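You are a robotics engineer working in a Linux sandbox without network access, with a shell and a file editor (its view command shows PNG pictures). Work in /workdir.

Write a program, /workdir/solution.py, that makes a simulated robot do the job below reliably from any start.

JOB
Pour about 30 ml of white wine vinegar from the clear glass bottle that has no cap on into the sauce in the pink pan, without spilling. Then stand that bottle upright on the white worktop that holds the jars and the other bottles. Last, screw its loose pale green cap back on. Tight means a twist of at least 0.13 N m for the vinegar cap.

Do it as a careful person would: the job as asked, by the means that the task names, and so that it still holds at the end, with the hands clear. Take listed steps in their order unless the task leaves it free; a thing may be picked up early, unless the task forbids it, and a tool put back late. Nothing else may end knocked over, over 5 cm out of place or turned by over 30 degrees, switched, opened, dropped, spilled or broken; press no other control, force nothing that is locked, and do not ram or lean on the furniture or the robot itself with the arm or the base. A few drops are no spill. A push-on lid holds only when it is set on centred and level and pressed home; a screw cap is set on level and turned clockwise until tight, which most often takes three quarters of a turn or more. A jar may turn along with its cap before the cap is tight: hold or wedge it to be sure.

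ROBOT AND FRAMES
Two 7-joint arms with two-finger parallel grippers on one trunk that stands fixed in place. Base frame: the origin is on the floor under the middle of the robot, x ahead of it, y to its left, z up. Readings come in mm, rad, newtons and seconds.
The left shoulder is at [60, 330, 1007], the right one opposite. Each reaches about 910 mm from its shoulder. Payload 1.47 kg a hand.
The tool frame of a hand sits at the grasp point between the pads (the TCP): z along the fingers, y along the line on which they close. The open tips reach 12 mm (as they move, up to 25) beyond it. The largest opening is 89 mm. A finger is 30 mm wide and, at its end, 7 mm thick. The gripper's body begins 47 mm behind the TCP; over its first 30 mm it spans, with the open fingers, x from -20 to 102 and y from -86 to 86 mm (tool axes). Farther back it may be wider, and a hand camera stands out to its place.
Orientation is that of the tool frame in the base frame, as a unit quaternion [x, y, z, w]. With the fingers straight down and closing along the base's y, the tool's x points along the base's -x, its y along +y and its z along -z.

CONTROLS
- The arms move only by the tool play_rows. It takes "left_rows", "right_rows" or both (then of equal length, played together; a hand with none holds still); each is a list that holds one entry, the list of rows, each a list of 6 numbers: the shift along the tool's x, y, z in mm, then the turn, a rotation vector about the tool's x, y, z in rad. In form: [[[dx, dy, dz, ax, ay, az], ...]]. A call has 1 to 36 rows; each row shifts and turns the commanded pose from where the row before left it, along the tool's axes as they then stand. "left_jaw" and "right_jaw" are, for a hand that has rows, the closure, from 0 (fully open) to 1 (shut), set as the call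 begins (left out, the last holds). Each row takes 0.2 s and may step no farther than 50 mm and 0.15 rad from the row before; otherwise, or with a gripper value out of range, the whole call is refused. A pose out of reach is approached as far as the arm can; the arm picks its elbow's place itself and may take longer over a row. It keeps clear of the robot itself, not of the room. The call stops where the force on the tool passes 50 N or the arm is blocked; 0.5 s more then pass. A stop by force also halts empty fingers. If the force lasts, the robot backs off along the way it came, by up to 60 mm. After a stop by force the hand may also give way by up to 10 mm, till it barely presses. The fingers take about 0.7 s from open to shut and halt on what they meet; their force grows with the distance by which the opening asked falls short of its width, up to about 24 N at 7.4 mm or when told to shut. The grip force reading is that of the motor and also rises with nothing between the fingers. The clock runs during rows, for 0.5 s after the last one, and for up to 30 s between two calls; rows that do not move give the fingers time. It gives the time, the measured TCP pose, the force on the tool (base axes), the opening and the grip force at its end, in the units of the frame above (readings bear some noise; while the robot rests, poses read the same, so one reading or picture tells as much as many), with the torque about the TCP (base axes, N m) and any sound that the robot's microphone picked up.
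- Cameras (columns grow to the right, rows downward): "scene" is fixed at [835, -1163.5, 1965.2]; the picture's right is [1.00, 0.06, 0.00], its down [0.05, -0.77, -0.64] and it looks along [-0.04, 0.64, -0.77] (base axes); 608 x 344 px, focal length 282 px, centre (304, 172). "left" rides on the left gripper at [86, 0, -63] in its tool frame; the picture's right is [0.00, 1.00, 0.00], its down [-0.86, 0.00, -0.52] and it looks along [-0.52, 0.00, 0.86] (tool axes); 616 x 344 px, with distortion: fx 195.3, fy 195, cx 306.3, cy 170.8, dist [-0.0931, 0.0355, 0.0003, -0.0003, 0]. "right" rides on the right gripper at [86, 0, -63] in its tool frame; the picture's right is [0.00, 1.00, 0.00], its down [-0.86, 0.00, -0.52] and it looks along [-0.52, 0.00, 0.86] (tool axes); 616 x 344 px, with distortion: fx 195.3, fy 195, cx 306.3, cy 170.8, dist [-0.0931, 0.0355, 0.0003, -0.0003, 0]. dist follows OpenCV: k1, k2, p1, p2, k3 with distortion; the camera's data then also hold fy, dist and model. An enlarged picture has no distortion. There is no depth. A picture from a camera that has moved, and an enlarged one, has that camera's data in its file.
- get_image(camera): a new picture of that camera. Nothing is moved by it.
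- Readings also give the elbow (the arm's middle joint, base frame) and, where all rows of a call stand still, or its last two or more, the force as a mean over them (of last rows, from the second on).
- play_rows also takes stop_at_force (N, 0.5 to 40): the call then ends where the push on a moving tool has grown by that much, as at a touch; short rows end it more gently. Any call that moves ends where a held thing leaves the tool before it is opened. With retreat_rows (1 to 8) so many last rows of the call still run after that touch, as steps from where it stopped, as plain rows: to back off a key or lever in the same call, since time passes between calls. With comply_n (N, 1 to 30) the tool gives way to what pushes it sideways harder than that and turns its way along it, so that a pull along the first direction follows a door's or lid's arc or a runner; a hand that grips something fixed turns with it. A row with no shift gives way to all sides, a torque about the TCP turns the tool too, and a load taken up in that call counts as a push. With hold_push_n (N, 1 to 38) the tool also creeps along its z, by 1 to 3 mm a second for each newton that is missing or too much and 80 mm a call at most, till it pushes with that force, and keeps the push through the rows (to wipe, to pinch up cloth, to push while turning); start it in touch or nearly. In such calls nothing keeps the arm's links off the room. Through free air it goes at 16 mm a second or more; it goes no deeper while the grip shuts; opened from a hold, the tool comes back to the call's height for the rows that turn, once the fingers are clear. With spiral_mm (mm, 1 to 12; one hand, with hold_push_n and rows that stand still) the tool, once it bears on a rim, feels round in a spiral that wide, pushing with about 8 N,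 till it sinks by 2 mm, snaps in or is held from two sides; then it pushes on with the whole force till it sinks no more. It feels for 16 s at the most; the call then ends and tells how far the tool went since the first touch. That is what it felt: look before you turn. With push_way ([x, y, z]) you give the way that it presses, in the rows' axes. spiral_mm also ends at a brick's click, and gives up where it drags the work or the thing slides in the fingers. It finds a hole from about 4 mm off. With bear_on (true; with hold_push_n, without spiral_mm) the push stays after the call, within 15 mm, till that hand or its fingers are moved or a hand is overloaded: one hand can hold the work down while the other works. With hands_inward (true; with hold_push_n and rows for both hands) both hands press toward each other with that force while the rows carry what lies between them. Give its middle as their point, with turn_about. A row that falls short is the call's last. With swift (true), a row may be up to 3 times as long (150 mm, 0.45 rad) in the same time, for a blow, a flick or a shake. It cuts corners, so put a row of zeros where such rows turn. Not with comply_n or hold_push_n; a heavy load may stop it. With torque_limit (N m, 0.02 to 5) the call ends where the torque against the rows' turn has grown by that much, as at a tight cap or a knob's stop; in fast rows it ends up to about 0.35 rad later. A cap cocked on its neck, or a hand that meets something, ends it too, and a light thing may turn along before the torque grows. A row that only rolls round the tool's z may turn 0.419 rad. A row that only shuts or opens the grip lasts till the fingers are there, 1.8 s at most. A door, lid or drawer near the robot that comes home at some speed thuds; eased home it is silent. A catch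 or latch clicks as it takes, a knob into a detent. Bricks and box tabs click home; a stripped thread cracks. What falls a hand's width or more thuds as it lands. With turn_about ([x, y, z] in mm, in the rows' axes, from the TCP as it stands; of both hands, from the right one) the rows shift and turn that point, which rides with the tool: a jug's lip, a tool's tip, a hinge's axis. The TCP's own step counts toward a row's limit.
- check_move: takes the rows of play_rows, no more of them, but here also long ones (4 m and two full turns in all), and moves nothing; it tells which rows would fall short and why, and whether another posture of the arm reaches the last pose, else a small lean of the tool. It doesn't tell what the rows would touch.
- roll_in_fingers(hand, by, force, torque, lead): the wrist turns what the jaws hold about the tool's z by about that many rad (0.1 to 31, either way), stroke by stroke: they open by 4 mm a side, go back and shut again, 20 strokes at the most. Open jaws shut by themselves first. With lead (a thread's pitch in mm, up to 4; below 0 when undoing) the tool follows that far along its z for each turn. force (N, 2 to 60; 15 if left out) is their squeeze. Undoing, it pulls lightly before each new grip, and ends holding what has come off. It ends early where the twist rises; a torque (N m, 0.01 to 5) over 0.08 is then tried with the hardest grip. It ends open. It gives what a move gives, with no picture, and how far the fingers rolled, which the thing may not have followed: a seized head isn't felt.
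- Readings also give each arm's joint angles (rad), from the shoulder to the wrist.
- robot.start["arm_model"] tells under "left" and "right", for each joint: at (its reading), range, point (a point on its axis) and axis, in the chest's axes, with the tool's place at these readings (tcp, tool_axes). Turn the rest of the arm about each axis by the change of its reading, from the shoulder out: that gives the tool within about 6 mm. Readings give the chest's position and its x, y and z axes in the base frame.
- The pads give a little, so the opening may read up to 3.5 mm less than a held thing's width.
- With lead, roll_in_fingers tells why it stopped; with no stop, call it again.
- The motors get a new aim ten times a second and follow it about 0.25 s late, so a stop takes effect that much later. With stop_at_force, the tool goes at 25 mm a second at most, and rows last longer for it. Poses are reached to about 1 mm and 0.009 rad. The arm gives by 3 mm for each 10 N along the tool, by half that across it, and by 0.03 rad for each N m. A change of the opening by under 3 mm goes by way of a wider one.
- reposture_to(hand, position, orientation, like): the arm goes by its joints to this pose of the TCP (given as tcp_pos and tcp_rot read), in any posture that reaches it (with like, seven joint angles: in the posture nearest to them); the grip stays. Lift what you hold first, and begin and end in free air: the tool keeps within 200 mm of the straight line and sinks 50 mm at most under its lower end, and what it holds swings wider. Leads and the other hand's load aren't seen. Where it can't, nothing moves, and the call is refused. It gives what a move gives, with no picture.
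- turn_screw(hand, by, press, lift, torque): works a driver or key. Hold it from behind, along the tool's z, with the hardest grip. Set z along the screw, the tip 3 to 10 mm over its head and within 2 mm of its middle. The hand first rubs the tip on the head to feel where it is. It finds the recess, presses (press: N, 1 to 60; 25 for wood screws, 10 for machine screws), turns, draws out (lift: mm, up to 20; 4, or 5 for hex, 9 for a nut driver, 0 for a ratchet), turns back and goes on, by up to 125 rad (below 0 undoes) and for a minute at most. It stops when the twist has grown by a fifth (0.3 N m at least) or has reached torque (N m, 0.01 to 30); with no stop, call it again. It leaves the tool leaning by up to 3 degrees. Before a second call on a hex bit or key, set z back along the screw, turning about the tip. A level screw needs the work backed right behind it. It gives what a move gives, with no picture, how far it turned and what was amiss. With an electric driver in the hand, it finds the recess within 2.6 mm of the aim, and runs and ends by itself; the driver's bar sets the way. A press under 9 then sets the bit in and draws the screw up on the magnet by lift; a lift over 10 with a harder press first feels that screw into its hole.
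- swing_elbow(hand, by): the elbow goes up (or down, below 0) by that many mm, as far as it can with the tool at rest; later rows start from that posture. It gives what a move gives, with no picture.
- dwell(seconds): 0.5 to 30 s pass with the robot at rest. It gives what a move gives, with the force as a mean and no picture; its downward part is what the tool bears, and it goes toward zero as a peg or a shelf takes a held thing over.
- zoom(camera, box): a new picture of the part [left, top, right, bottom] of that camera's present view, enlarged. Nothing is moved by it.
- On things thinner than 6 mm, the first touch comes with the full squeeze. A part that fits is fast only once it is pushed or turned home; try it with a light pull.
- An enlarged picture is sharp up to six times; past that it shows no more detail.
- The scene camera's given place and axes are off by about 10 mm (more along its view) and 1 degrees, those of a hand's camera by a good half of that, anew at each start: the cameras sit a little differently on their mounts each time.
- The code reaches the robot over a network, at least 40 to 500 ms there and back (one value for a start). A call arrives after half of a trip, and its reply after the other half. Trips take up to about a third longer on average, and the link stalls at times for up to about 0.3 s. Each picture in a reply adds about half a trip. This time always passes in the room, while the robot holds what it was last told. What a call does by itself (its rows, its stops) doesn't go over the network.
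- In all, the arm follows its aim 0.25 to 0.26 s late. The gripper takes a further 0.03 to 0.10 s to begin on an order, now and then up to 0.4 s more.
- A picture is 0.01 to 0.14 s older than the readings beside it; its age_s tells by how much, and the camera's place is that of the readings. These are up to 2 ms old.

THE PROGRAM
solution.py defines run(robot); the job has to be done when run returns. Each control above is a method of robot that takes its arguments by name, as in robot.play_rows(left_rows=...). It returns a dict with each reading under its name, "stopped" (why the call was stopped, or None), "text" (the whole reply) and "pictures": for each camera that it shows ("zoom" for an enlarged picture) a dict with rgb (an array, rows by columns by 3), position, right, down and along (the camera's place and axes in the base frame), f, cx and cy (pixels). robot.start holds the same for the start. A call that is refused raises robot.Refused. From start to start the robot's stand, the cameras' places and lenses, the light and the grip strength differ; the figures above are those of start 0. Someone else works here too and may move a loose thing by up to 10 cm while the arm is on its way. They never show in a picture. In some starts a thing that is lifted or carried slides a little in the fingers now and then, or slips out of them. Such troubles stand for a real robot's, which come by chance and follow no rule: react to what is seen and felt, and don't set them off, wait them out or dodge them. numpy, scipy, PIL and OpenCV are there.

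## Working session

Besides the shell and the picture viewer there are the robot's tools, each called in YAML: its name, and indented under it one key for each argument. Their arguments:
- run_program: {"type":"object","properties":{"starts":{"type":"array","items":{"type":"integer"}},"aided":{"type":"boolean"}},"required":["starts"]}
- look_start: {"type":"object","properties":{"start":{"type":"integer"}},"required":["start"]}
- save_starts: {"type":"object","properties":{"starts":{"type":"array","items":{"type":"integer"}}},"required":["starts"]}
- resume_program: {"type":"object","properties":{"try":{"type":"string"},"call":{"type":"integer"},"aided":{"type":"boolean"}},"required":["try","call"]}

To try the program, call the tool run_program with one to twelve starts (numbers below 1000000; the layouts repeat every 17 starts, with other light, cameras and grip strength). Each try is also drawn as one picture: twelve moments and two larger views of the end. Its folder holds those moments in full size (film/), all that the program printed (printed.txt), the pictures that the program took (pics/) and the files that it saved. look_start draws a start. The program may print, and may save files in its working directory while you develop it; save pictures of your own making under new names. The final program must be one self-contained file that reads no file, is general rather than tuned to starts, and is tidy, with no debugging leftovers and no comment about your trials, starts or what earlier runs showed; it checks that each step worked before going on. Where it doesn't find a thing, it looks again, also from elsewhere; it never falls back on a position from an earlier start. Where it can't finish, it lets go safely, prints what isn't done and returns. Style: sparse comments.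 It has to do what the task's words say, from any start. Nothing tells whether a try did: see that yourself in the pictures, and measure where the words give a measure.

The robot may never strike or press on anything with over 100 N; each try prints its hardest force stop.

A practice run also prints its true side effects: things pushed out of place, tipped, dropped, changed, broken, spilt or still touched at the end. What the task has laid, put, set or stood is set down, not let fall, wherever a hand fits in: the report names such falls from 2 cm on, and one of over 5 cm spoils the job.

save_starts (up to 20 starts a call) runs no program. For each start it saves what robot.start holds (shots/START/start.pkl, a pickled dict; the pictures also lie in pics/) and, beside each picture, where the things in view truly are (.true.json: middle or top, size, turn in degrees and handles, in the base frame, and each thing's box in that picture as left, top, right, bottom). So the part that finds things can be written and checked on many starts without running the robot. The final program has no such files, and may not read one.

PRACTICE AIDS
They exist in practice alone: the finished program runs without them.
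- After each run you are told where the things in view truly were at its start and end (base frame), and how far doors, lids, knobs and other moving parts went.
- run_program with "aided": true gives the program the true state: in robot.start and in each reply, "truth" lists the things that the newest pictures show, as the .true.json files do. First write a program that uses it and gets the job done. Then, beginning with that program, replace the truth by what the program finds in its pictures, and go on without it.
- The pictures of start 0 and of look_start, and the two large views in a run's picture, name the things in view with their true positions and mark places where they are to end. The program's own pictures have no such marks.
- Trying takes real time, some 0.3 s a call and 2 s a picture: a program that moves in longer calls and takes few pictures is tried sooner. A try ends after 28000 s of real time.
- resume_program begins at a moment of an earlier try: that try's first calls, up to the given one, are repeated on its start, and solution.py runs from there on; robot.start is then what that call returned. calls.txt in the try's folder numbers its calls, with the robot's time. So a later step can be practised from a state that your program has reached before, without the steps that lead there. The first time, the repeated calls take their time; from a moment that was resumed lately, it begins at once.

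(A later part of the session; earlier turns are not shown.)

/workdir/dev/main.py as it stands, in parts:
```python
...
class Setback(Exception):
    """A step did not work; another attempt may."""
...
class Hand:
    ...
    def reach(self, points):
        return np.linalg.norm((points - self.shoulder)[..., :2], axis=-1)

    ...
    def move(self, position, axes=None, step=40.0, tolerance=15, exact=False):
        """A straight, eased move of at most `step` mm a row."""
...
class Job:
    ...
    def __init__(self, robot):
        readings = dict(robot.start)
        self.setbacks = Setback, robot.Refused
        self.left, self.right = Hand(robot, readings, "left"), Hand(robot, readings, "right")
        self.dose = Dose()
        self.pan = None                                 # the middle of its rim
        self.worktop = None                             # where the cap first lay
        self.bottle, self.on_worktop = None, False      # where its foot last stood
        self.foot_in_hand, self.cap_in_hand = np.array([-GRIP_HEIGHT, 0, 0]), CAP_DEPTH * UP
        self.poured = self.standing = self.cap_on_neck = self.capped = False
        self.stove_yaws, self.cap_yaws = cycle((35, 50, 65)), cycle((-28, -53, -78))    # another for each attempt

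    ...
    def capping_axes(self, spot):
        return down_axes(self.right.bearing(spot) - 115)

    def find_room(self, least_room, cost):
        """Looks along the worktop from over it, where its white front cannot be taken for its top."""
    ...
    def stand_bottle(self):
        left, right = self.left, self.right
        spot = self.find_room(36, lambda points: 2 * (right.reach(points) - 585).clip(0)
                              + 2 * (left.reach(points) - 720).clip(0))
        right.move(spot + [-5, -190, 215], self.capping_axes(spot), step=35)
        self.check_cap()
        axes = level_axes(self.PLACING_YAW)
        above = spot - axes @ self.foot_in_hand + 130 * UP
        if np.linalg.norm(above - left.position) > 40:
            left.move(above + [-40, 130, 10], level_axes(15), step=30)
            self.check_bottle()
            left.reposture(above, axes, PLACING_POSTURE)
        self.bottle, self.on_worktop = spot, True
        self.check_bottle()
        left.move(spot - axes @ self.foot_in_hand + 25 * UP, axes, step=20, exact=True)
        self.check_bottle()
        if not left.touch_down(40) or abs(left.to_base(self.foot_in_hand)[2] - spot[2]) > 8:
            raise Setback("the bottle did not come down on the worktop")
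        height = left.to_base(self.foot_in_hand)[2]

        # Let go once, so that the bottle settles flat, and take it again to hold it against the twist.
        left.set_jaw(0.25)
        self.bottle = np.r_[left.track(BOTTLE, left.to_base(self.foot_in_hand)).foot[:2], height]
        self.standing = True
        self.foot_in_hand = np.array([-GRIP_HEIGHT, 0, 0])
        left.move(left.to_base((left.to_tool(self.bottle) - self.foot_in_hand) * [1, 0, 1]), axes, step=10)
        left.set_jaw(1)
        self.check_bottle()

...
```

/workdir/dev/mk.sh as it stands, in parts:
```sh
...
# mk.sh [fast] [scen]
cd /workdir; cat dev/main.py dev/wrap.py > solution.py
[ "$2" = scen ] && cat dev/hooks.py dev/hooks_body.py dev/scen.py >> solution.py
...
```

```bash
cd /workdir; cp dev/main.py dev/main_v3.py; python3 - <<'E'
import re
s=open('dev/main.py').read()
old='''        spot = self.find_room(36, lambda points: 2 * (right.reach(points) - 585).clip(0)
                              + 2 * (left.reach(points) - 720).clip(0))
        right.move(spot + [-5, -190, 215], self.capping_axes(spot), step=35)
'''
new='''        if self.spot is None:
            self.spot = self.find_room(36, lambda points: 2 * (right.reach(points) - 585).clip(0)
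                                       + 2 * (left.reach(points) - 720).clip(0))
        spot = self.spot.copy()
        right.move(spot + [-5, -190, 215], self.capping_axes(spot), step=35)
'''
assert old in s; s=s.replace(old,new)
old='''            raise Setback("the bottle did not come down on the worktop")
'''
new='''            self.spot = None
            raise Setback("the bottle did not come down on the worktop")
'''
assert old in s; s=s.replace(old,new)
old='''        self.bottle, self.on_worktop = None, False      # where its foot last stood
'''
new='''        self.spot = None                                # the room found there for the bottle
        self.bottle, self.on_worktop = None, False      # where its foot last stood
'''
assert old in s; s=s.replace(old,new)
open('dev/main.py','w').write(s)
E
diff dev/main_v3.py dev/main.py; awk 'length>120' dev/main.py; python3 -m pyflakes dev/main.py 2>&1 | head; cat runs/017_start5/printed.txt | head -30; ls runs/017_start5 | head -80
```

```text
529a530
>         self.spot = None                                # the room found there for the bottle
818,819c819,822
<         spot = self.find_room(36, lambda points: 2 * (right.reach(points) - 585).clip(0)
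<                               + 2 * (left.reach(points) - 720).clip(0))
---
>         if self.spot is None:
>             self.spot = self.find_room(36, lambda points: 2 * (right.reach(points) - 585).clip(0)
>                                        + 2 * (left.reach(points) - 720).clip(0))
>         spot = self.spot.copy()
832a836
>             self.spot = None
python3.13: No module named pyflakes
SCENARIO {'hook': 'drop60'}
Poured about 30 ml.
Setback: the cap has slipped
Setback: the cap did not go over the spout
Setback: the cap did not go over the spout
Setback: the cap did not go over the spout
Setback: the cap did not go over the spout
Setback: the cap did not go over the spout
Setback: the cap did not go over the spout
Setback: the cap did not go over the spout
Setback: the cap did not go over the spout
Setback: the cap did not go over the spout
Setback: the cap did not go over the spout
Setback: the cap did not go over the spout
Setback: the cap did not go over the spout
Setback: the cap did not go over the spout
Not done: screwing the cap on
calls.txt
film
film.png
log.txt
p01.pkl
p02.pkl
p03.pkl
p04.pkl
p05.pkl
p06.pkl
p07.pkl
p08.pkl
p09.pkl
p10.pkl
p11.pkl
p12.pkl
p13.pkl
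p14.pkl
p15.pkl
p16.pkl
p17.pkl
p18.pkl
p19.pkl
p20.pkl
p21.pkl
p22.pkl
p23.pkl
p24.pkl
p25.pkl
p26.pkl
p27.pkl
p28.pkl
p29.pkl
p30.pkl
p31.pkl
p32.pkl
p33.pkl
p34.pkl
p35.pkl
p36.pkl
p37.pkl
p38.pkl
p39.pkl
p40.pkl
p41.pkl
p42.pkl
p43.pkl
p44.pkl
p45.pkl
p46.pkl
p47.pkl
p48.pkl
p49.pkl
p50.pkl
p51.pkl
p52.pkl
p53.pkl
p54.pkl
p55.pkl
p56.pkl
p57.pkl
p58.pkl
p59.pkl
p60.pkl
p61.pkl
p62.pkl
p63.pkl
p64.pkl
p65.pkl
p66.pkl
p67.pkl
p68.pkl
p69.pkl
p70.pkl
p71.pkl
p72.pkl
p73.pkl
pics
printed.txt
solution.py
```

```bash
cd /workdir; cp dev/main.py solution.py; python3 -c "import ast;ast.parse(open('solution.py').read())"; md5sum solution.py
```

```text
9e2a389bad31e9bfa7fb158f7d9fa5fa  solution.py
```

run_program:
  starts: [102,103,104,105,106,107,108,109,110,111,112,113]

```text
start 102: the program ran to its end; ended at 357 s after 107 calls; force stops 0; side effects: none; picture: runs/018_start102/film.png
truly, at the start (base frame, mm): vinegar bottle middle [442.0, 172.0, 998.0], turned -59.0 degrees; saute pan middle [617.0, 317.0, 950.0], turned -139.0 degrees; second worktop top [838.0, -433.0, 910.0], turned -90.0 degrees; vinegar cap middle [580.0, -50.0, 918.0], turned -90.0 degrees
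truly, at the end (base frame, mm): vinegar bottle middle [588.0, -79.0, 993.0], turned -101.0 degrees; saute pan middle [617.0, 317.0, 950.0], turned -139.0 degrees; second worktop top [838.0, -433.0, 910.0], turned -90.0 degrees; vinegar cap middle [588.0, -79.0, 1071.0], turned -77.0 degrees; teaspoon measure middle [584.0, -209.0, 913.0], turned -78.0 degrees; garlic powder jar middle [680.0, -155.0, 958.0], turned -102.0 degrees; garlic powder lid middle [680.0, -155.0, 1002.0], turned -102.0 degrees; ground ginger jar middle [710.0, -75.0, 965.0], turned -82.0 degrees; ground ginger lid middle [710.0, -75.0, 1016.0], turned -82.0 degrees; front right burner knob middle [421.0, 90.0, 838.0], turned to 0.0 degrees (shut 0.0, open 160.0); garlic bulb middle [680.0, -255.0, 936.0], turned -90.0 degrees; tablespoon measure middle [570.0, -348.0, 914.0], turned -85.0 degrees; rear right burner knob middle [421.0, 195.0, 838.0], turned to 0.0 degrees (shut 0.0, open 160.0); maple syrup bottle middle [825.0, -100.0, 1001.0], turned -80.0 degrees; maple syrup cap middle [825.0, -100.0, 1088.0], turned -80.0 degrees; second top drawer middle [776.0, -218.0, 788.0], slid to 0.0 (shut 0.0, open 475.0)
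truly, parts that move: rear right burner knob turns from 0 (shut) to 160 (open) degrees: 0 at the start, 0 to 0 on the way, 0 at the end; front right burner knob turns from 0 (shut) to 160 (open) degrees: 0 at the start, 0 to 0 on the way, 0 at the end; oven knob turns from 0 (shut) to 240 (open) degrees: 0 at the start, 0 to 0 on the way, 0 at the end; second top drawer slides from 0 (shut) to 475 (open) mm: 0 at the start, 0 to 0 on the way, 0 at the end
Poured about 27 ml.
Done.

start 103: the program ran to its end; ended at 392 s after 119 calls; force stops 0; side effects: none; picture: runs/018_start103/film.png
truly, at the start (base frame, mm): vinegar bottle middle [392.0, 172.0, 998.0], turned -59.0 degrees; saute pan middle [567.0, 318.0, 950.0], turned -139.0 degrees; second worktop top [788.0, -433.0, 910.0], turned -90.0 degrees; vinegar cap middle [530.0, -50.0, 918.0], turned -90.0 degrees; garlic powder lid middle [630.0, -155.0, 1002.0], turned -102.0 degrees; ground ginger lid middle [660.0, -75.0, 1016.0], turned -82.0 degrees; teaspoon measure middle [534.0, -209.0, 913.0], turned -78.0 degrees; garlic powder jar middle [630.0, -155.0, 958.0], turned -102.0 degrees; ground ginger jar middle [660.0, -75.0, 965.0], turned -82.0 degrees; garlic bulb middle [630.0, -255.0, 936.0], turned -90.0 degrees; tablespoon measure middle [520.0, -348.0, 914.0], turned -85.0 degrees; front right burner knob middle [371.0, 90.0, 838.0], turned to 0.0 degrees (shut 0.0, open 160.0); maple syrup cap middle [775.0, -100.0, 1088.0], turned -80.0 degrees
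truly, at the end (base frame, mm): vinegar bottle middle [553.0, -72.0, 993.0], turned -100.0 degrees; saute pan middle [567.0, 318.0, 950.0], turned -139.0 degrees; second worktop top [788.0, -433.0, 910.0], turned -90.0 degrees; vinegar cap middle [553.0, -72.0, 1071.0], turned -90.0 degrees; teaspoon measure middle [534.0, -209.0, 913.0], turned -78.0 degrees; garlic powder jar middle [630.0, -155.0, 958.0], turned -102.0 degrees; garlic powder lid middle [630.0, -155.0, 1002.0], turned -102.0 degrees; ground ginger jar middle [660.0, -75.0, 965.0], turned -82.0 degrees; ground ginger lid middle [660.0, -75.0, 1016.0], turned -82.0 degrees; front right burner knob middle [371.0, 90.0, 838.0], turned to 0.0 degrees (shut 0.0, open 160.0); garlic bulb middle [630.0, -255.0, 936.0], turned -90.0 degrees; tablespoon measure middle [520.0, -348.0, 914.0], turned -85.0 degrees; maple syrup bottle middle [775.0, -100.0, 1001.0], turned -80.0 degrees; rear right burner knob middle [371.0, 195.0, 838.0], turned to 0.0 degrees (shut 0.0, open 160.0); maple syrup cap middle [775.0, -100.0, 1088.0], turned -80.0 degrees; second top drawer middle [726.0, -218.0, 788.0], slid to 0.0 (shut 0.0, open 475.0)
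truly, parts that move: front right burner knob turns from 0 (shut) to 160 (open) degrees: 0 at the start, 0 to 0 on the way, 0 at the end; rear right burner knob turns from 0 (shut) to 160 (open) degrees: 0 at the start, 0 to 0 on the way, 0 at the end; oven knob turns from 0 (shut) to 240 (open) degrees: 0 at the start, 0 to 0 on the way, 0 at the end; second top drawer slides from 0 (shut) to 475 (open) mm: 0 at the start, 0 to 0 on the way, 0 at the end
Setback: the bottle has slipped
Poured about 28 ml.
Done.

start 104: the program ran to its end; ended at 371 s after 105 calls; force stops 0; side effects: none; picture: runs/018_start104/film.png
truly, at the start (base frame, mm): vinegar bottle middle [442.0, 122.0, 998.0], turned -59.0 degrees; saute pan middle [617.0, 268.0, 950.0], turned -139.0 degrees; second worktop top [838.0, -483.0, 910.0], turned -90.0 degrees; vinegar cap middle [580.0, -100.0, 918.0], turned -90.0 degrees; rear right burner knob middle [421.0, 145.0, 838.0], turned to 0.0 degrees (shut 0.0, open 160.0); measuring spoon middle [531.0, 339.0, 918.0], turned -55.0 degrees; garlic powder lid middle [680.0, -205.0, 1002.0], turned -102.0 degrees; front right burner knob middle [421.0, 40.0, 838.0], turned to 0.0 degrees (shut 0.0, open 160.0); ground ginger lid middle [710.0, -125.0, 1016.0], turned -82.0 degrees; teaspoon measure middle [584.0, -259.0, 913.0], turned -78.0 degrees; garlic powder jar middle [680.0, -205.0, 958.0], turned -102.0 degrees; ground ginger jar middle [710.0, -125.0, 965.0], turned -82.0 degrees; chilli paste middle [685.0, 196.0, 925.0]
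truly, at the end (base frame, mm): vinegar bottle middle [602.0, -116.0, 993.0], turned -101.0 degrees; saute pan middle [617.0, 268.0, 950.0], turned -139.0 degrees; second worktop top [838.0, -483.0, 910.0], turned -90.0 degrees; vinegar cap middle [602.0, -116.0, 1071.0], turned -94.0 degrees; teaspoon measure middle [584.0, -259.0, 913.0], turned -78.0 degrees; garlic powder jar middle [680.0, -205.0, 958.0], turned -102.0 degrees; garlic powder lid middle [680.0, -205.0, 1002.0], turned -102.0 degrees; ground ginger jar middle [710.0, -125.0, 965.0], turned -82.0 degrees; ground ginger lid middle [710.0, -125.0, 1016.0], turned -82.0 degrees; front right burner knob middle [421.0, 40.0, 838.0], turned to 0.0 degrees (shut 0.0, open 160.0); garlic bulb middle [680.0, -305.0, 936.0], turned -90.0 degrees; tablespoon measure middle [570.0, -398.0, 914.0], turned -85.0 degrees; rear right burner knob middle [421.0, 145.0, 838.0], turned to 0.0 degrees (shut 0.0, open 160.0); maple syrup bottle middle [825.0, -150.0, 1001.0], turned -80.0 degrees; maple syrup cap middle [825.0, -150.0, 1088.0], turned -80.0 degrees; second top drawer middle [776.0, -268.0, 788.0], slid to 0.0 (shut 0.0, open 475.0)
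truly, parts that move: rear right burner knob turns from 0 (shut) to 160 (open) degrees: 0 at the start, 0 to 0 on the way, 0 at the end; front right burner knob turns from 0 (shut) to 160 (open) degrees: 0 at the start, 0 to 0 on the way, 0 at the end; oven knob turns from 0 (shut) to 240 (open) degrees: 0 at the start, 0 to 0 on the way, 0 at the end; second top drawer slides from 0 (shut) to 475 (open) mm: 0 at the start, 0 to 0 on the way, 0 at the end
Poured about 27 ml.
Done.

start 105: the program ran to its end; ended at 359 s after 108 calls; force stops 0; side effects: none; picture: runs/018_start105/film.png
truly, at the start (base frame, mm): vinegar bottle middle [442.0, 172.0, 998.0], turned -59.0 degrees; saute pan middle [617.0, 317.0, 950.0], turned -139.0 degrees; second worktop top [838.0, -433.0, 910.0], turned -90.0 degrees; vinegar cap middle [580.0, -50.0, 918.0], turned -90.0 degrees; garlic powder lid middle [680.0, -155.0, 1002.0], turned -102.0 degrees; ground ginger lid middle [710.0, -75.0, 1016.0], turned -82.0 degrees; teaspoon measure middle [584.0, -209.0, 913.0], turned -78.0 degrees; front right burner knob middle [421.0, 90.0, 838.0], turned to 0.0 degrees (shut 0.0, open 160.0); garlic powder jar middle [680.0, -155.0, 958.0], turned -102.0 degrees; ground ginger jar middle [710.0, -75.0, 965.0], turned -82.0 degrees; measuring spoon middle [531.0, 389.0, 918.0], turned -55.0 degrees; rear right burner knob middle [421.0, 195.0, 838.0], turned to 0.0 degrees (shut 0.0, open 160.0); garlic bulb middle [680.0, -255.0, 936.0], turned -90.0 degrees
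truly, at the end (base frame, mm): vinegar bottle middle [588.0, -83.0, 993.0], turned -101.0 degrees; saute pan middle [617.0, 317.0, 950.0], turned -139.0 degrees; second worktop top [838.0, -433.0, 910.0], turned -90.0 degrees; vinegar cap middle [588.0, -83.0, 1071.0], turned -100.0 degrees; teaspoon measure middle [584.0, -209.0, 913.0], turned -78.0 degrees; garlic powder jar middle [680.0, -155.0, 958.0], turned -102.0 degrees; garlic powder lid middle [680.0, -155.0, 1002.0], turned -102.0 degrees; ground ginger jar middle [710.0, -75.0, 965.0], turned -82.0 degrees; ground ginger lid middle [710.0, -75.0, 1016.0], turned -82.0 degrees; front right burner knob middle [421.0, 90.0, 838.0], turned to 0.0 degrees (shut 0.0, open 160.0); garlic bulb middle [680.0, -255.0, 936.0], turned -90.0 degrees; tablespoon measure middle [570.0, -348.0, 914.0], turned -85.0 degrees; rear right burner knob middle [421.0, 195.0, 838.0], turned to 0.0 degrees (shut 0.0, open 160.0); maple syrup bottle middle [825.0, -100.0, 1001.0], turned -80.0 degrees; maple syrup cap middle [825.0, -100.0, 1088.0], turned -80.0 degrees; second top drawer middle [776.0, -218.0, 788.0], slid to 0.0 (shut 0.0, open 475.0)
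truly, parts that move: front right burner knob turns from 0 (shut) to 160 (open) degrees: 0 at the start, 0 to 0 on the way, 0 at the end; rear right burner knob turns from 0 (shut) to 160 (open) degrees: 0 at the start, 0 to 0 on the way, 0 at the end; oven knob turns from 0 (shut) to 240 (open) degrees: 0 at the start, 0 to 0 on the way, 0 at the end; second top drawer slides from 0 (shut) to 475 (open) mm: 0 at the start, 0 to 0 on the way, 0 at the end
Poured about 27 ml.
Done.

start 106: the program ran to its end; ended at 407 s after 121 calls; force stops 0; side effects: none; picture: runs/018_start106/film.png
truly, at the start (base frame, mm): vinegar bottle middle [392.0, 172.0, 998.0], turned -59.0 degrees; saute pan middle [567.0, 317.0, 950.0], turned -139.0 degrees; second worktop top [788.0, -433.0, 910.0], turned -90.0 degrees; vinegar cap middle [530.0, -50.0, 918.0], turned -90.0 degrees; garlic powder lid middle [630.0, -155.0, 1002.0], turned -102.0 degrees; ground ginger lid middle [660.0, -75.0, 1016.0], turned -82.0 degrees; measuring spoon middle [481.0, 389.0, 918.0], turned -55.0 degrees; teaspoon measure middle [534.0, -209.0, 913.0], turned -78.0 degrees; front right burner knob middle [371.0, 90.0, 838.0], turned to 0.0 degrees (shut 0.0, open 160.0); garlic powder jar middle [630.0, -155.0, 958.0], turned -102.0 degrees; rear right burner knob middle [371.0, 195.0, 838.0], turned to 0.0 degrees (shut 0.0, open 160.0); ground ginger jar middle [660.0, -75.0, 965.0], turned -82.0 degrees
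truly, at the end (base frame, mm): vinegar bottle middle [550.0, -63.0, 993.0], turned -100.0 degrees; saute pan middle [567.0, 317.0, 950.0], turned -139.0 degrees; second worktop top [788.0, -433.0, 910.0], turned -90.0 degrees; vinegar cap middle [550.0, -63.0, 1071.0], turned -96.0 degrees; teaspoon measure middle [534.0, -209.0, 913.0], turned -78.0 degrees; garlic powder lid middle [630.0, -155.0, 1002.0], turned -102.0 degrees; garlic powder jar middle [630.0, -155.0, 958.0], turned -102.0 degrees; ground ginger jar middle [660.0, -75.0, 965.0], turned -82.0 degrees; ground ginger lid middle [660.0, -75.0, 1016.0], turned -82.0 degrees; front right burner knob middle [371.0, 90.0, 838.0], turned to 0.0 degrees (shut 0.0, open 160.0); garlic bulb middle [630.0, -255.0, 936.0], turned -90.0 degrees; tablespoon measure middle [520.0, -348.0, 914.0], turned -85.0 degrees; rear right burner knob middle [371.0, 195.0, 838.0], turned to 0.0 degrees (shut 0.0, open 160.0); maple syrup bottle middle [775.0, -100.0, 1001.0], turned -80.0 degrees; maple syrup cap middle [775.0, -100.0, 1088.0], turned -80.0 degrees; second top drawer middle [726.0, -218.0, 788.0], slid to 0.0 (shut 0.0, open 475.0)
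truly, parts that move: front right burner knob turns from 0 (shut) to 160 (open) degrees: 0 at the start, 0 to 0 on the way, 0 at the end; rear right burner knob turns from 0 (shut) to 160 (open) degrees: 0 at the start, 0 to 0 on the way, 0 at the end; oven knob turns from 0 (shut) to 240 (open) degrees: 0 at the start, 0 to 0 on the way, 0 at the end; second top drawer slides from 0 (shut) to 475 (open) mm: 0 at the start, 0 to 0 on the way, 0 at the end
Setback: the bottle has slipped
Poured about 29 ml.
Done.

start 107: the program ran to its end; ended at 366 s after 106 calls; force stops 0; side effects: none; picture: runs/018_start107/film.png
truly, at the start (base frame, mm): vinegar bottle middle [442.0, 122.0, 998.0], turned -59.0 degrees; saute pan middle [617.0, 267.0, 950.0], turned -139.0 degrees; second worktop top [838.0, -483.0, 910.0], turned -90.0 degrees; vinegar cap middle [580.0, -100.0, 918.0], turned -90.0 degrees; rear right burner knob middle [421.0, 145.0, 838.0], turned to 0.0 degrees (shut 0.0, open 160.0); measuring spoon middle [531.0, 339.0, 918.0], turned -55.0 degrees; garlic powder lid middle [680.0, -205.0, 1002.0], turned -102.0 degrees; teaspoon measure middle [584.0, -259.0, 913.0], turned -78.0 degrees; front right burner knob middle [421.0, 40.0, 838.0], turned to 0.0 degrees (shut 0.0, open 160.0); ground ginger lid middle [710.0, -125.0, 1016.0], turned -82.0 degrees; garlic powder jar middle [680.0, -205.0, 958.0], turned -102.0 degrees; ground ginger jar middle [710.0, -125.0, 965.0], turned -82.0 degrees; chilli paste middle [685.0, 196.0, 925.0]; tablespoon measure middle [570.0, -398.0, 914.0], turned -85.0 degrees; garlic bulb middle [680.0, -305.0, 936.0], turned -90.0 degrees
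truly, at the end (base frame, mm): vinegar bottle middle [598.0, -123.0, 993.0], turned -101.0 degrees; saute pan middle [617.0, 267.0, 950.0], turned -139.0 degrees; second worktop top [838.0, -483.0, 910.0], turned -90.0 degrees; vinegar cap middle [598.0, -123.0, 1071.0], turned -98.0 degrees; teaspoon measure middle [584.0, -259.0, 913.0], turned -78.0 degrees; garlic powder lid middle [680.0, -205.0, 1002.0], turned -102.0 degrees; garlic powder jar middle [680.0, -205.0, 958.0], turned -102.0 degrees; ground ginger jar middle [710.0, -125.0, 965.0], turned -82.0 degrees; ground ginger lid middle [710.0, -125.0, 1016.0], turned -82.0 degrees; front right burner knob middle [421.0, 40.0, 838.0], turned to 0.0 degrees (shut 0.0, open 160.0); garlic bulb middle [680.0, -305.0, 936.0], turned -90.0 degrees; tablespoon measure middle [570.0, -398.0, 914.0], turned -85.0 degrees; maple syrup bottle middle [825.0, -150.0, 1001.0], turned -80.0 degrees; rear right burner knob middle [421.0, 145.0, 838.0], turned to 0.0 degrees (shut 0.0, open 160.0); maple syrup cap middle [825.0, -150.0, 1088.0], turned -80.0 degrees; second top drawer middle [776.0, -268.0, 788.0], slid to 0.0 (shut 0.0, open 475.0)
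truly, parts that move: rear right burner knob turns from 0 (shut) to 160 (open) degrees: 0 at the start, 0 to 0 on the way, 0 at the end; front right burner knob turns from 0 (shut) to 160 (open) degrees: 0 at the start, 0 to 0 on the way, 0 at the end; oven knob turns from 0 (shut) to 240 (open) degrees: 0 at the start, 0 to 0 on the way, 0 at the end; second top drawer slides from 0 (shut) to 475 (open) mm: 0 at the start, 0 to 0 on the way, 0 at the end
Poured about 28 ml.
Done.

start 108: the program ran to its end; ended at 381 s after 109 calls; force stops 0; side effects: none; picture: runs/018_start108/film.png
truly, at the start (base frame, mm): vinegar bottle middle [442.0, 172.0, 998.0], turned -59.0 degrees; saute pan middle [617.0, 317.0, 950.0], turned -139.0 degrees; second worktop top [838.0, -433.0, 910.0], turned -90.0 degrees
truly, at the end (base frame, mm): vinegar bottle middle [586.0, -79.0, 993.0], turned -101.0 degrees; saute pan middle [617.0, 317.0, 950.0], turned -139.0 degrees; second worktop top [838.0, -433.0, 910.0], turned -90.0 degrees; vinegar cap middle [586.0, -79.0, 1071.0], turned -101.0 degrees; teaspoon measure middle [584.0, -209.0, 913.0], turned -78.0 degrees; garlic powder lid middle [680.0, -155.0, 1002.0], turned -102.0 degrees; garlic powder jar middle [680.0, -155.0, 958.0], turned -102.0 degrees; ground ginger jar middle [710.0, -75.0, 965.0], turned -82.0 degrees; ground ginger lid middle [710.0, -75.0, 1016.0], turned -82.0 degrees; front right burner knob middle [421.0, 90.0, 838.0], turned to 0.0 degrees (shut 0.0, open 160.0); garlic bulb middle [680.0, -255.0, 936.0], turned -90.0 degrees; tablespoon measure middle [570.0, -348.0, 914.0], turned -85.0 degrees; rear right burner knob middle [421.0, 195.0, 838.0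], turned to 0.0 degrees (shut 0.0, open 160.0); maple syrup bottle middle [825.0, -100.0, 1001.0], turned -80.0 degrees; maple syrup cap middle [825.0, -100.0, 1088.0], turned -80.0 degrees; second top drawer middle [776.0, -218.0, 788.0], slid to 0.0 (shut 0.0, open 475.0)
truly, parts that move: rear right burner knob turns from 0 (shut) to 160 (open) degrees: 0 at the start, 0 to 0 on the way, 0 at the end; front right burner knob turns from 0 (shut) to 160 (open) degrees: 0 at the start, 0 to 0 on the way, 0 at the end; oven knob turns from 0 (shut) to 240 (open) degrees: 0 at the start, 0 to 0 on the way, 0 at the end; second top drawer slides from 0 (shut) to 475 (open) mm: 0 at the start, 0 to 0 on the way, 0 at the end
Poured about 29 ml.
Done.

start 109: the program ran to its end; ended at 379 s after 107 calls; force stops 0; side effects: none; picture: runs/018_start109/film.png
truly, at the start (base frame, mm): vinegar bottle middle [392.0, 172.0, 998.0], turned -59.0 degrees; saute pan middle [567.0, 317.0, 950.0], turned -139.0 degrees; second worktop top [788.0, -433.0, 910.0], turned -90.0 degrees; measuring spoon middle [481.0, 389.0, 918.0], turned -55.0 degrees; vinegar cap middle [530.0, -50.0, 918.0], turned -90.0 degrees; garlic powder lid middle [630.0, -155.0, 1002.0], turned -102.0 degrees; ground ginger lid middle [660.0, -75.0, 1016.0], turned -82.0 degrees; rear right burner knob middle [371.0, 195.0, 838.0], turned to 0.0 degrees (shut 0.0, open 160.0); teaspoon measure middle [534.0, -209.0, 913.0], turned -78.0 degrees; front right burner knob middle [371.0, 90.0, 838.0], turned to 0.0 degrees (shut 0.0, open 160.0)
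truly, at the end (base frame, mm): vinegar bottle middle [552.0, -63.0, 993.0], turned -100.0 degrees; saute pan middle [567.0, 317.0, 950.0], turned -139.0 degrees; second worktop top [788.0, -433.0, 910.0], turned -90.0 degrees; vinegar cap middle [552.0, -63.0, 1071.0], turned -92.0 degrees; teaspoon measure middle [534.0, -209.0, 913.0], turned -78.0 degrees; garlic powder jar middle [630.0, -155.0, 958.0], turned -102.0 degrees; garlic powder lid middle [630.0, -155.0, 1002.0], turned -102.0 degrees; ground ginger jar middle [660.0, -75.0, 965.0], turned -82.0 degrees; ground ginger lid middle [660.0, -75.0, 1016.0], turned -82.0 degrees; front right burner knob middle [371.0, 90.0, 838.0], turned to 0.0 degrees (shut 0.0, open 160.0); garlic bulb middle [630.0, -255.0, 936.0], turned -90.0 degrees; tablespoon measure middle [520.0, -348.0, 914.0], turned -85.0 degrees; rear right burner knob middle [371.0, 195.0, 838.0], turned to 0.0 degrees (shut 0.0, open 160.0); maple syrup bottle middle [775.0, -100.0, 1001.0], turned -80.0 degrees; maple syrup cap middle [775.0, -100.0, 1088.0], turned -80.0 degrees; second top drawer middle [726.0, -218.0, 788.0], slid to 0.0 (shut 0.0, open 475.0)
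truly, parts that move: rear right burner knob turns from 0 (shut) to 160 (open) degrees: 0 at the start, 0 to 0 on the way, 0 at the end; front right burner knob turns from 0 (shut) to 160 (open) degrees: 0 at the start, 0 to 0 on the way, 0 at the end; oven knob turns from 0 (shut) to 240 (open) degrees: 0 at the start, 0 to 0 on the way, 0 at the end; second top drawer slides from 0 (shut) to 475 (open) mm: 0 at the start, 0 to 0 on the way, 0 at the end
Poured about 29 ml.
Done.

start 110: the program ran to its end; ended at 373 s after 107 calls; force stops 0; side effects: none; picture: runs/018_start110/film.png
truly, at the start (base frame, mm): vinegar bottle middle [442.0, 122.0, 998.0], turned -59.0 degrees; saute pan middle [617.0, 267.0, 950.0], turned -139.0 degrees; second worktop top [838.0, -483.0, 910.0], turned -90.0 degrees; measuring spoon middle [531.0, 339.0, 918.0], turned -55.0 degrees; rear right burner knob middle [421.0, 145.0, 838.0], turned to 0.0 degrees (shut 0.0, open 160.0); front right burner knob middle [421.0, 40.0, 838.0], turned to 0.0 degrees (shut 0.0, open 160.0); vinegar cap middle [580.0, -100.0, 918.0], turned -90.0 degrees
truly, at the end (base frame, mm): vinegar bottle middle [602.0, -116.0, 993.0], turned -100.0 degrees; saute pan middle [617.0, 267.0, 950.0], turned -139.0 degrees; second worktop top [838.0, -483.0, 910.0], turned -90.0 degrees; vinegar cap middle [602.0, -116.0, 1071.0], turned -95.0 degrees; teaspoon measure middle [584.0, -259.0, 913.0], turned -78.0 degrees; garlic powder jar middle [680.0, -205.0, 958.0], turned -102.0 degrees; garlic powder lid middle [680.0, -205.0, 1002.0], turned -102.0 degrees; ground ginger jar middle [710.0, -125.0, 965.0], turned -82.0 degrees; ground ginger lid middle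 [710.0, -125.0, 1016.0], turned -82.0 degrees; front right burner knob middle [421.0, 40.0, 838.0], turned to 0.0 degrees (shut 0.0, open 160.0); garlic bulb middle [680.0, -305.0, 936.0], turned -90.0 degrees; tablespoon measure middle [570.0, -398.0, 914.0], turned -85.0 degrees; rear right burner knob middle [421.0, 145.0, 838.0], turned to 0.0 degrees (shut 0.0, open 160.0); maple syrup bottle middle [825.0, -150.0, 1001.0], turned -80.0 degrees; maple syrup cap middle [825.0, -150.0, 1088.0], turned -80.0 degrees; second top drawer middle [776.0, -268.0, 788.0], slid to 0.0 (shut 0.0, open 475.0)
truly, parts that move: rear right burner knob turns from 0 (shut) to 160 (open) degrees: 0 at the start, 0 to 0 on the way, 0 at the end; front right burner knob turns from 0 (shut) to 160 (open) degrees: 0 at the start, 0 to 0 on the way, 0 at the end; oven knob turns from 0 (shut) to 240 (open) degrees: 0 at the start, 0 to 0 on the way, 0 at the end; second top drawer slides from 0 (shut) to 475 (open) mm: 0 at the start, 0 to 0 on the way, 0 at the end
Poured about 30 ml.
Done.

start 111: the program ran to its end; ended at 346 s after 106 calls; force stops 0; side effects: none; picture: runs/018_start111/film.png
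truly, at the start (base frame, mm): vinegar bottle middle [442.0, 172.0, 998.0], turned -59.0 degrees; saute pan middle [617.0, 317.0, 950.0], turned -139.0 degrees; second worktop top [838.0, -433.0, 910.0], turned -90.0 degrees; vinegar cap middle [580.0, -50.0, 918.0], turned -90.0 degrees; garlic powder lid middle [680.0, -155.0, 1002.0], turned -102.0 degrees; teaspoon measure middle [584.0, -209.0, 913.0], turned -78.0 degrees; ground ginger lid middle [710.0, -75.0, 1016.0], turned -82.0 degrees; rear right burner knob middle [421.0, 195.0, 838.0], turned to 0.0 degrees (shut 0.0, open 160.0); measuring spoon middle [531.0, 389.0, 918.0], turned -55.0 degrees; garlic powder jar middle [680.0, -155.0, 958.0], turned -102.0 degrees; ground ginger jar middle [710.0, -75.0, 965.0], turned -82.0 degrees; front right burner knob middle [421.0, 90.0, 838.0], turned to 0.0 degrees (shut 0.0, open 160.0); tablespoon measure middle [570.0, -348.0, 914.0], turned -85.0 degrees; garlic bulb middle [680.0, -255.0, 936.0], turned -90.0 degrees
truly, at the end (base frame, mm): vinegar bottle middle [585.0, -82.0, 993.0], turned -100.0 degrees; saute pan middle [617.0, 317.0, 950.0], turned -139.0 degrees; second worktop top [838.0, -433.0, 910.0], turned -90.0 degrees; vinegar cap middle [585.0, -82.0, 1071.0], turned -91.0 degrees; teaspoon measure middle [584.0, -209.0, 913.0], turned -78.0 degrees; garlic powder lid middle [680.0, -155.0, 1002.0], turned -102.0 degrees; garlic powder jar middle [680.0, -155.0, 958.0], turned -102.0 degrees; ground ginger jar middle [710.0, -75.0, 965.0], turned -82.0 degrees; ground ginger lid middle [710.0, -75.0, 1016.0], turned -82.0 degrees; front right burner knob middle [421.0, 90.0, 838.0], turned to 0.0 degrees (shut 0.0, open 160.0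); garlic bulb middle [680.0, -255.0, 936.0], turned -90.0 degrees; tablespoon measure middle [570.0, -348.0, 914.0], turned -85.0 degrees; rear right burner knob middle [421.0, 195.0, 838.0], turned to 0.0 degrees (shut 0.0, open 160.0); maple syrup bottle middle [825.0, -100.0, 1001.0], turned -80.0 degrees; maple syrup cap middle [825.0, -100.0, 1088.0], turned -80.0 degrees; second top drawer middle [776.0, -218.0, 788.0], slid to 0.0 (shut 0.0, open 475.0)
truly, parts that move: rear right burner knob turns from 0 (shut) to 160 (open) degrees: 0 at the start, 0 to 0 on the way, 0 at the end; front right burner knob turns from 0 (shut) to 160 (open) degrees: 0 at the start, 0 to 0 on the way, 0 at the end; oven knob turns from 0 (shut) to 240 (open) degrees: 0 at the start, 0 to 0 on the way, 0 at the end; second top drawer slides from 0 (shut) to 475 (open) mm: 0 at the start, 0 to 0 on the way, 0 at the end
Poured about 30 ml.
Done.

start 112: the program ran to its end; ended at 388 s after 123 calls; force stops 0; side effects: none; picture: runs/018_start112/film.png
truly, at the start (base frame, mm): vinegar bottle middle [392.0, 172.0, 998.0], turned -59.0 degrees; saute pan middle [567.0, 318.0, 950.0], turned -139.0 degrees; second worktop top [788.0, -433.0, 910.0], turned -90.0 degrees; vinegar cap middle [530.0, -50.0, 918.0], turned -90.0 degrees; garlic powder lid middle [630.0, -155.0, 1002.0], turned -102.0 degrees; ground ginger lid middle [660.0, -75.0, 1016.0], turned -82.0 degrees; teaspoon measure middle [534.0, -209.0, 913.0], turned -78.0 degrees; measuring spoon middle [481.0, 389.0, 918.0], turned -55.0 degrees; garlic powder jar middle [630.0, -155.0, 958.0], turned -102.0 degrees; ground ginger jar middle [660.0, -75.0, 965.0], turned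 -82.0 degrees; rear right burner knob middle [371.0, 195.0, 838.0], turned to 0.0 degrees (shut 0.0, open 160.0); maple syrup cap middle [775.0, -100.0, 1088.0], turned -80.0 degrees; front right burner knob middle [371.0, 90.0, 838.0], turned to 0.0 degrees (shut 0.0, open 160.0); garlic bulb middle [630.0, -255.0, 936.0], turned -90.0 degrees; tablespoon measure middle [520.0, -348.0, 914.0], turned -85.0 degrees; chilli paste middle [635.0, 246.0, 925.0]
truly, at the end (base frame, mm): vinegar bottle middle [551.0, -65.0, 993.0], turned -101.0 degrees; saute pan middle [567.0, 318.0, 950.0], turned -139.0 degrees; second worktop top [788.0, -433.0, 910.0], turned -90.0 degrees; vinegar cap middle [551.0, -65.0, 1071.0], turned -100.0 degrees; teaspoon measure middle [534.0, -209.0, 913.0], turned -78.0 degrees; garlic powder jar middle [630.0, -155.0, 958.0], turned -102.0 degrees; garlic powder lid middle [630.0, -155.0, 1002.0], turned -102.0 degrees; ground ginger jar middle [660.0, -75.0, 965.0], turned -82.0 degrees; ground ginger lid middle [660.0, -75.0, 1016.0], turned -82.0 degrees; front right burner knob middle [371.0, 90.0, 838.0], turned to 0.0 degrees (shut 0.0, open 160.0); garlic bulb middle [630.0, -255.0, 936.0], turned -90.0 degrees; tablespoon measure middle [520.0, -348.0, 914.0], turned -85.0 degrees; rear right burner knob middle [371.0, 195.0, 838.0], turned to 0.0 degrees (shut 0.0, open 160.0); maple syrup bottle middle [775.0, -100.0, 1001.0], turned -80.0 degrees; maple syrup cap middle [775.0, -100.0, 1088.0], turned -80.0 degrees; second top drawer middle [726.0, -218.0, 788.0], slid to 0.0 (shut 0.0, open 475.0)
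truly, parts that move: rear right burner knob turns from 0 (shut) to 160 (open) degrees: 0 at the start, 0 to 0 on the way, 0 at the end; front right burner knob turns from 0 (shut) to 160 (open) degrees: 0 at the start, 0 to 0 on the way, 0 at the end; oven knob turns from 0 (shut) to 240 (open) degrees: 0 at the start, 0 to 0 on the way, 0 at the end; second top drawer slides from 0 (shut) to 475 (open) mm: 0 at the start, 0 to 0 on the way, 0 at the end
Setback: the bottle has slipped
Poured about 33 ml.
Done.

start 113: the program ran to its end; ended at 393 s after 109 calls; force stops 0; side effects: none; picture: runs/018_start113/film.png
truly, at the start (base frame, mm): vinegar bottle middle [442.0, 122.0, 998.0], turned -59.0 degrees; saute pan middle [617.0, 267.0, 950.0], turned -139.0 degrees; second worktop top [838.0, -483.0, 910.0], turned -90.0 degrees; measuring spoon middle [531.0, 339.0, 918.0], turned -55.0 degrees; rear right burner knob middle [421.0, 145.0, 838.0], turned to 0.0 degrees (shut 0.0, open 160.0); front right burner knob middle [421.0, 40.0, 838.0], turned to 0.0 degrees (shut 0.0, open 160.0); vinegar cap middle [580.0, -100.0, 918.0], turned -90.0 degrees; chilli paste middle [685.0, 196.0, 925.0]
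truly, at the end (base frame, mm): vinegar bottle middle [600.0, -116.0, 993.0], turned -100.0 degrees; saute pan middle [617.0, 267.0, 950.0], turned -139.0 degrees; second worktop top [838.0, -483.0, 910.0], turned -90.0 degrees; vinegar cap middle [600.0, -116.0, 1071.0], turned -96.0 degrees; teaspoon measure middle [584.0, -259.0, 913.0], turned -78.0 degrees; garlic powder jar middle [680.0, -205.0, 958.0], turned -102.0 degrees; garlic powder lid middle [680.0, -205.0, 1002.0], turned -102.0 degrees; ground ginger jar middle [710.0, -125.0, 965.0], turned -82.0 degrees; ground ginger lid middle [710.0, -125.0, 1016.0], turned -82.0 degrees; front right burner knob middle [421.0, 40.0, 838.0], turned to 0.0 degrees (shut 0.0, open 160.0); garlic bulb middle [680.0, -305.0, 936.0], turned -90.0 degrees; tablespoon measure middle [570.0, -398.0, 914.0], turned -85.0 degrees; rear right burner knob middle [421.0, 145.0, 838.0], turned to 0.0 degrees (shut 0.0, open 160.0); maple syrup bottle middle [825.0, -150.0, 1001.0], turned -80.0 degrees; maple syrup cap middle [825.0, -150.0, 1088.0], turned -80.0 degrees; second top drawer middle [776.0, -268.0, 788.0], slid to 0.0 (shut 0.0, open 475.0)
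truly, parts that move: rear right burner knob turns from 0 (shut) to 160 (open) degrees: 0 at the start, 0 to 0 on the way, 0 at the end; front right burner knob turns from 0 (shut) to 160 (open) degrees: 0 at the start, 0 to 0 on the way, 0 at the end; oven knob turns from 0 (shut) to 240 (open) degrees: 0 at the start, 0 to 0 on the way, 0 at the end; second top drawer slides from 0 (shut) to 475 (open) mm: 0 at the start, 0 to 0 on the way, 0 at the end
Poured about 29 ml.
Done.
```

```bash
cd /workdir; md5sum solution.py dev/main.py runs/018_start102/solution.py; ls runs | grep -E '^01[89]'; ls runs/018_start103 runs/018_start103/film; head -c 1500 runs/018_start103/calls.txt; echo; echo ...; grep -n -E 'dwell|roll_in' runs/018_start103/calls.txt | cut -c1-400; cat runs/018_start103/printed.txt
```

```text
9e2a389bad31e9bfa7fb158f7d9fa5fa  solution.py
9e2a389bad31e9bfa7fb158f7d9fa5fa  dev/main.py
9e2a389bad31e9bfa7fb158f7d9fa5fa  runs/018_start102/solution.py
018_start102
018_start103
018_start104
018_start105
018_start106
018_start107
018_start108
018_start109
018_start110
018_start111
018_start112
018_start113
runs/018_start103:
calls.txt
film
film.png
pics
printed.txt
solution.py

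runs/018_start103/film:
00_0s.png
01_13s.png
02_35s.png
03_46s.png
04_67s.png
05_81s.png
06_105s.png
07_167s.png
08_252s.png
09_286s.png
10_341s.png
11_392s.png
1 1.9 s play_rows
2 4.0 s play_rows
3 4.2 s zoom
4 5.4 s zoom
5 7.8 s zoom
6 8.2 s zoom
7 12.6 s play_rows
8 16.5 s play_rows
9 16.7 s zoom
10 22.2 s play_rows
11 22.4 s zoom
12 28.2 s play_rows
13 28.4 s zoom
14 34.8 s play_rows
15 35.0 s zoom
16 40.7 s play_rows
17 41.0 s zoom
18 46.2 s play_rows
19 49.3 s reposture_to
20 49.5 s zoom
21 53.8 s play_rows
22 54.0 s zoom
23 57.0 s play_rows
24 57.2 s zoom
25 60.3 s play_rows
26 61.2 s play_rows
27 61.4 s zoom
28 65.0 s play_rows
29 67.3 s play_rows
30 68.2 s play_rows
31 70.3 s play_rows
32 71.8 s play_rows
33 73.7 s play_rows
34 73.9 s zoom
35 77.9 s play_rows
36 78.1 s zoom
37 80.7 s play_rows
38 80.9 s zoom
39 84.1 s play_rows
40 85.0 s play_rows
41 85.2 s zoom
42 88.8 s play_rows
43 91.1 s play_rows
44 91.3 s zoom
45 95.9 s play_rows
46 98.2 s play_rows
47 98.4 s zoom
48 98.9 s zoom
49 104.9 s play_rows
50 105.1 s zoom
51 136.4 s dwell
52 167.1 s dwell
53 167.3 s zoom
54 172.6 s play_rows
55 173.7 s play_rows
56 204.4 s dwell
57 205.5 s play_rows
58 206.6 s play_rows
59 207.7 s play_rows
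60 238.4 s dwell
61 244.1 s play_rows
62 244.3 s zoom
63 247.9 s play_rows
64 248.1 s zoom
65 248.7 s zoom
66 251.5 s play_rows
67 251.7 s zoom
68 259.7 s play_rows
69 259.9 s zoom
70 265.2 s play_rows
71 265.4 s zoom
72 270.6 s play_rows
73 270.8 s zoom
74 273.7 s play_rows
75 273.9 s zoom
76 277.0 s play_rows
77 278.3 s play_rows
78 286.2 s play_rows
79 286.4 s zoom
80 288.8 s play_rows
81 291.5 s play_rows
82 292.4 s play_rows
83 294.2 
...
51:51 136.4 s dwell
52:52 167.1 s dwell
56:56 204.4 s dwell
60:60 238.4 s dwell
112:112 374.4 s roll_in_fingers
Setback: the bottle has slipped
Poured about 28 ml.
Done.
```

View /workdir/runs/018_start112/film.png

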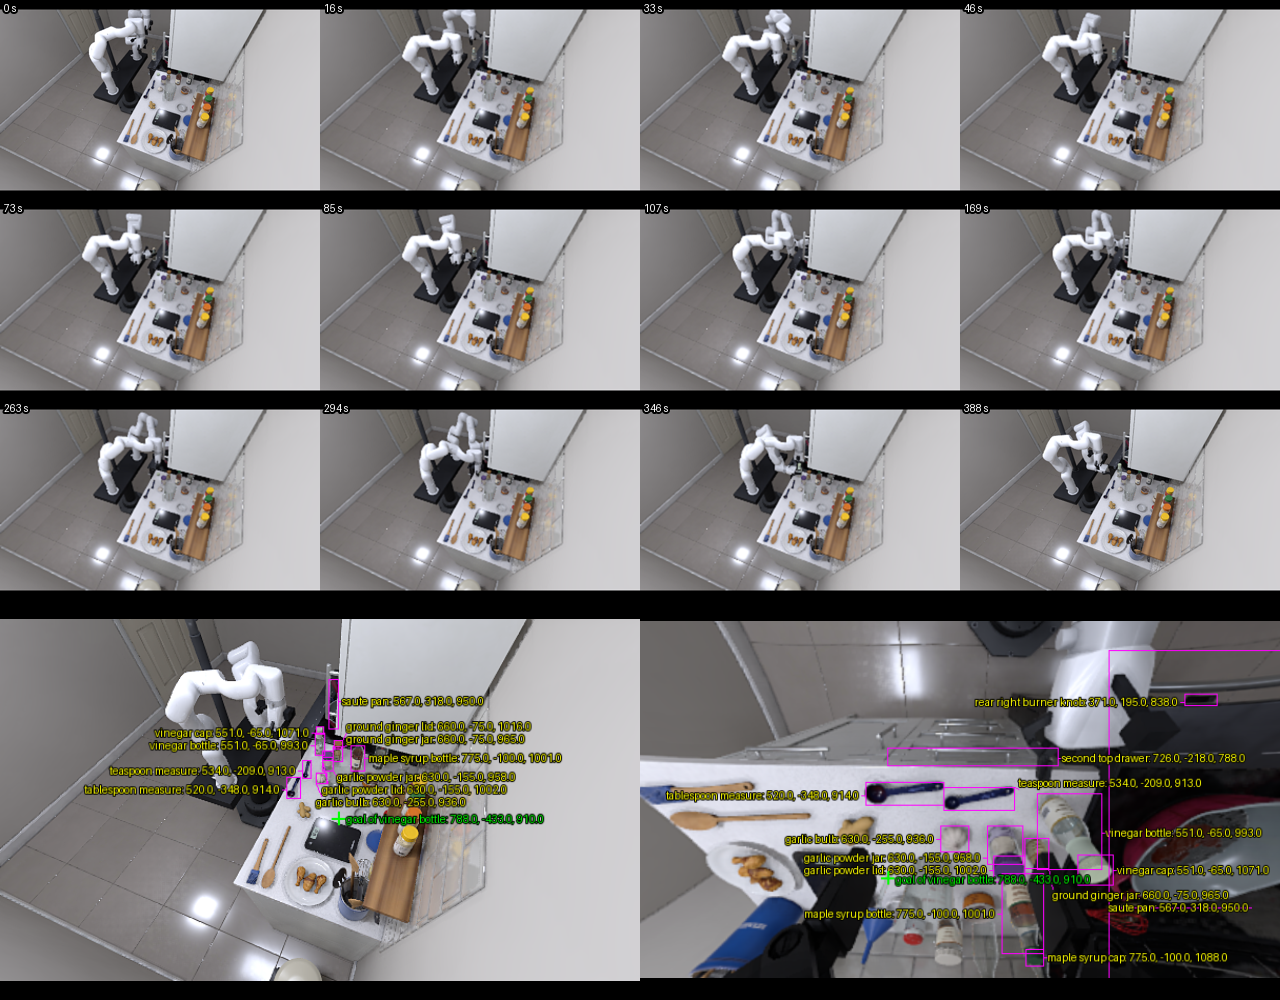

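```bash
cd /workdir; rm -f pics/m.png; ls runs/018_start103/pics | tail -6; python3 - <<'E'
import glob,cv2,numpy as np
ims=[]
for s in range(102,114):
    f=sorted(glob.glob(f'runs/018_start{s}/pics/*.png'))[-1]
    im=cv2.resize(cv2.imread(f),(462,258)); cv2.putText(im,str(s)+' '+f.split('/')[-1],(4,16),0,.5,(0,255,255),1); ims.append(im)
cv2.imwrite('pics/m.png',np.vstack([np.hstack(ims[i:i+3]) for i in range(0,12,3)]))
E
grep -c roll_in runs/018_*/calls.txt; echo; grep -h -A1 'roll_in\|screw_cap r' runs/015_start4[0-2]/log.txt | grep -i -E 'torque|twist' | cut -c1-330; echo; grep -H '^dose' runs/015_*/log.txt | cut -c1-260
```

```text
129_zoom.json
129_zoom.png
132_zoom.json
132_zoom.png
140_zoom.json
140_zoom.png
runs/018_start102/calls.txt:1
runs/018_start103/calls.txt:1
runs/018_start104/calls.txt:1
runs/018_start105/calls.txt:1
runs/018_start106/calls.txt:1
runs/018_start107/calls.txt:1
runs/018_start108/calls.txt:1
runs/018_start109/calls.txt:1
runs/018_start110/calls.txt:1
runs/018_start111/calls.txt:1
runs/018_start112/calls.txt:1
runs/018_start113/calls.txt:1

95 324.8 screw_cap r [ 584.6  -81.4 1090.9]  53.7 0.2 [ 0.6  0.4 -0.2  1.2  0.1  1.6 -0.5]  ['fingers rolled: 4.695', 'strokes: 4', 'stopped: the twist at the wrist rose to the torque asked for']
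127 425.0 screw_cap r [ 552.8  -62.7 1091.7]  53.7 0.2 [ 0.7  0.3 -0.2  1.3  0.1  1.6 -0.4]  ['fingers rolled: 4.677', 'strokes: 4', 'stopped: the twist at the wrist rose to the torque asked for']
98 324.4 screw_cap r [ 606.2 -119.2 1091.4]  52.6 0.0 [ 0.8  0.5 -0.7  1.1  0.3  1.6 -0.6]  ['fingers rolled: 4.625', 'strokes: 4', 'stopped: the twist at the wrist rose to the torque asked for']

runs/015_start40/log.txt:dose [np.float64(78.19437603307667), np.float64(78.19437603307667), np.float64(91.37291470243446), np.float64(92.49862900715706)] [304.8 305.8 284.4 276.2]
runs/015_start41/log.txt:dose [np.float64(77.98715667483151), np.float64(77.98715667483151), np.float64(91.53280403643885), np.float64(92.28408708485843), np.float64(92.72306157417553)] [306.8 307.8 281.3 285.4 276.2]
runs/015_start42/log.txt:dose [np.float64(77.98132728396271), np.float64(78.13647017646628), np.float64(91.59876686250813), np.float64(93.05559814341892)] [303.8 305.8 291.5 270.1]
runs/015_start43/log.txt:dose [np.float64(77.58371903809909), np.float64(77.58371903809909), np.float64(91.4106044504474), np.float64(92.97114355677263)] [305.8 303.8 293.6 270.1]
runs/015_start44/log.txt:dose [np.float64(77.86644734216691), np.float64(77.86644734216691), np.float64(91.62499052400223), np.float64(92.61891244266242)] [303.8 308.9 287.5 272.2]
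runs/015_start45/log.txt:dose [np.float64(77.67699947263442), np.float64(77.67699947263442), np.float64(91.39401722192562), np.float64(92.92341252258056)] [299.7 304.8 295.6 273.2]
runs/015_start46/log.txt:dose [np.float64(78.09150549782171), np.float64(78.09150549782171), np.float64(91.49795577579756), np.float64(92.64195684934245)] [302.8 304.8 288.5 280.3]
runs/015_start47/log.txt:dose [np.float64(77.95543852317704), np.float64(77.95543852317704), np.float64(91.44009382403746), np.float64(92.6940730868513)] [307.8 303.8 292.6 279.3]
runs/015_start51/log.txt:dose [np.float64(77.61044494468995), np.float64(77.61044494468995), np.float64(91.77351667273281), np.float64(92.61635560485519)] [302.8 305.8 280.3 279.3]
runs/015_start52/log.txt:dose [np.float64(77.7981697238703), np.float64(77.7981697238703), np.float64(91.41566377304078), np.float64(92.49414254486709), np.float64(92.69582864050646)] [306.8 305.8 288.5 287.5 276.2]
runs/015_start54/log.txt:dose [np.float64(77.88127905135092), np.float64(77.88127905135092), np.float64(91.56749248975122), np.float64(92.28308176216112)] [306.8 306.8 281.3 278.3]
runs/015_start55/log.txt:dose [np.float64(77.68025753765123), np.float64(77.68025753765123), np.float64(91.52495946604883), np.float64(92.50343743589323)] [306.8 312.9 286.4 281.3]
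```

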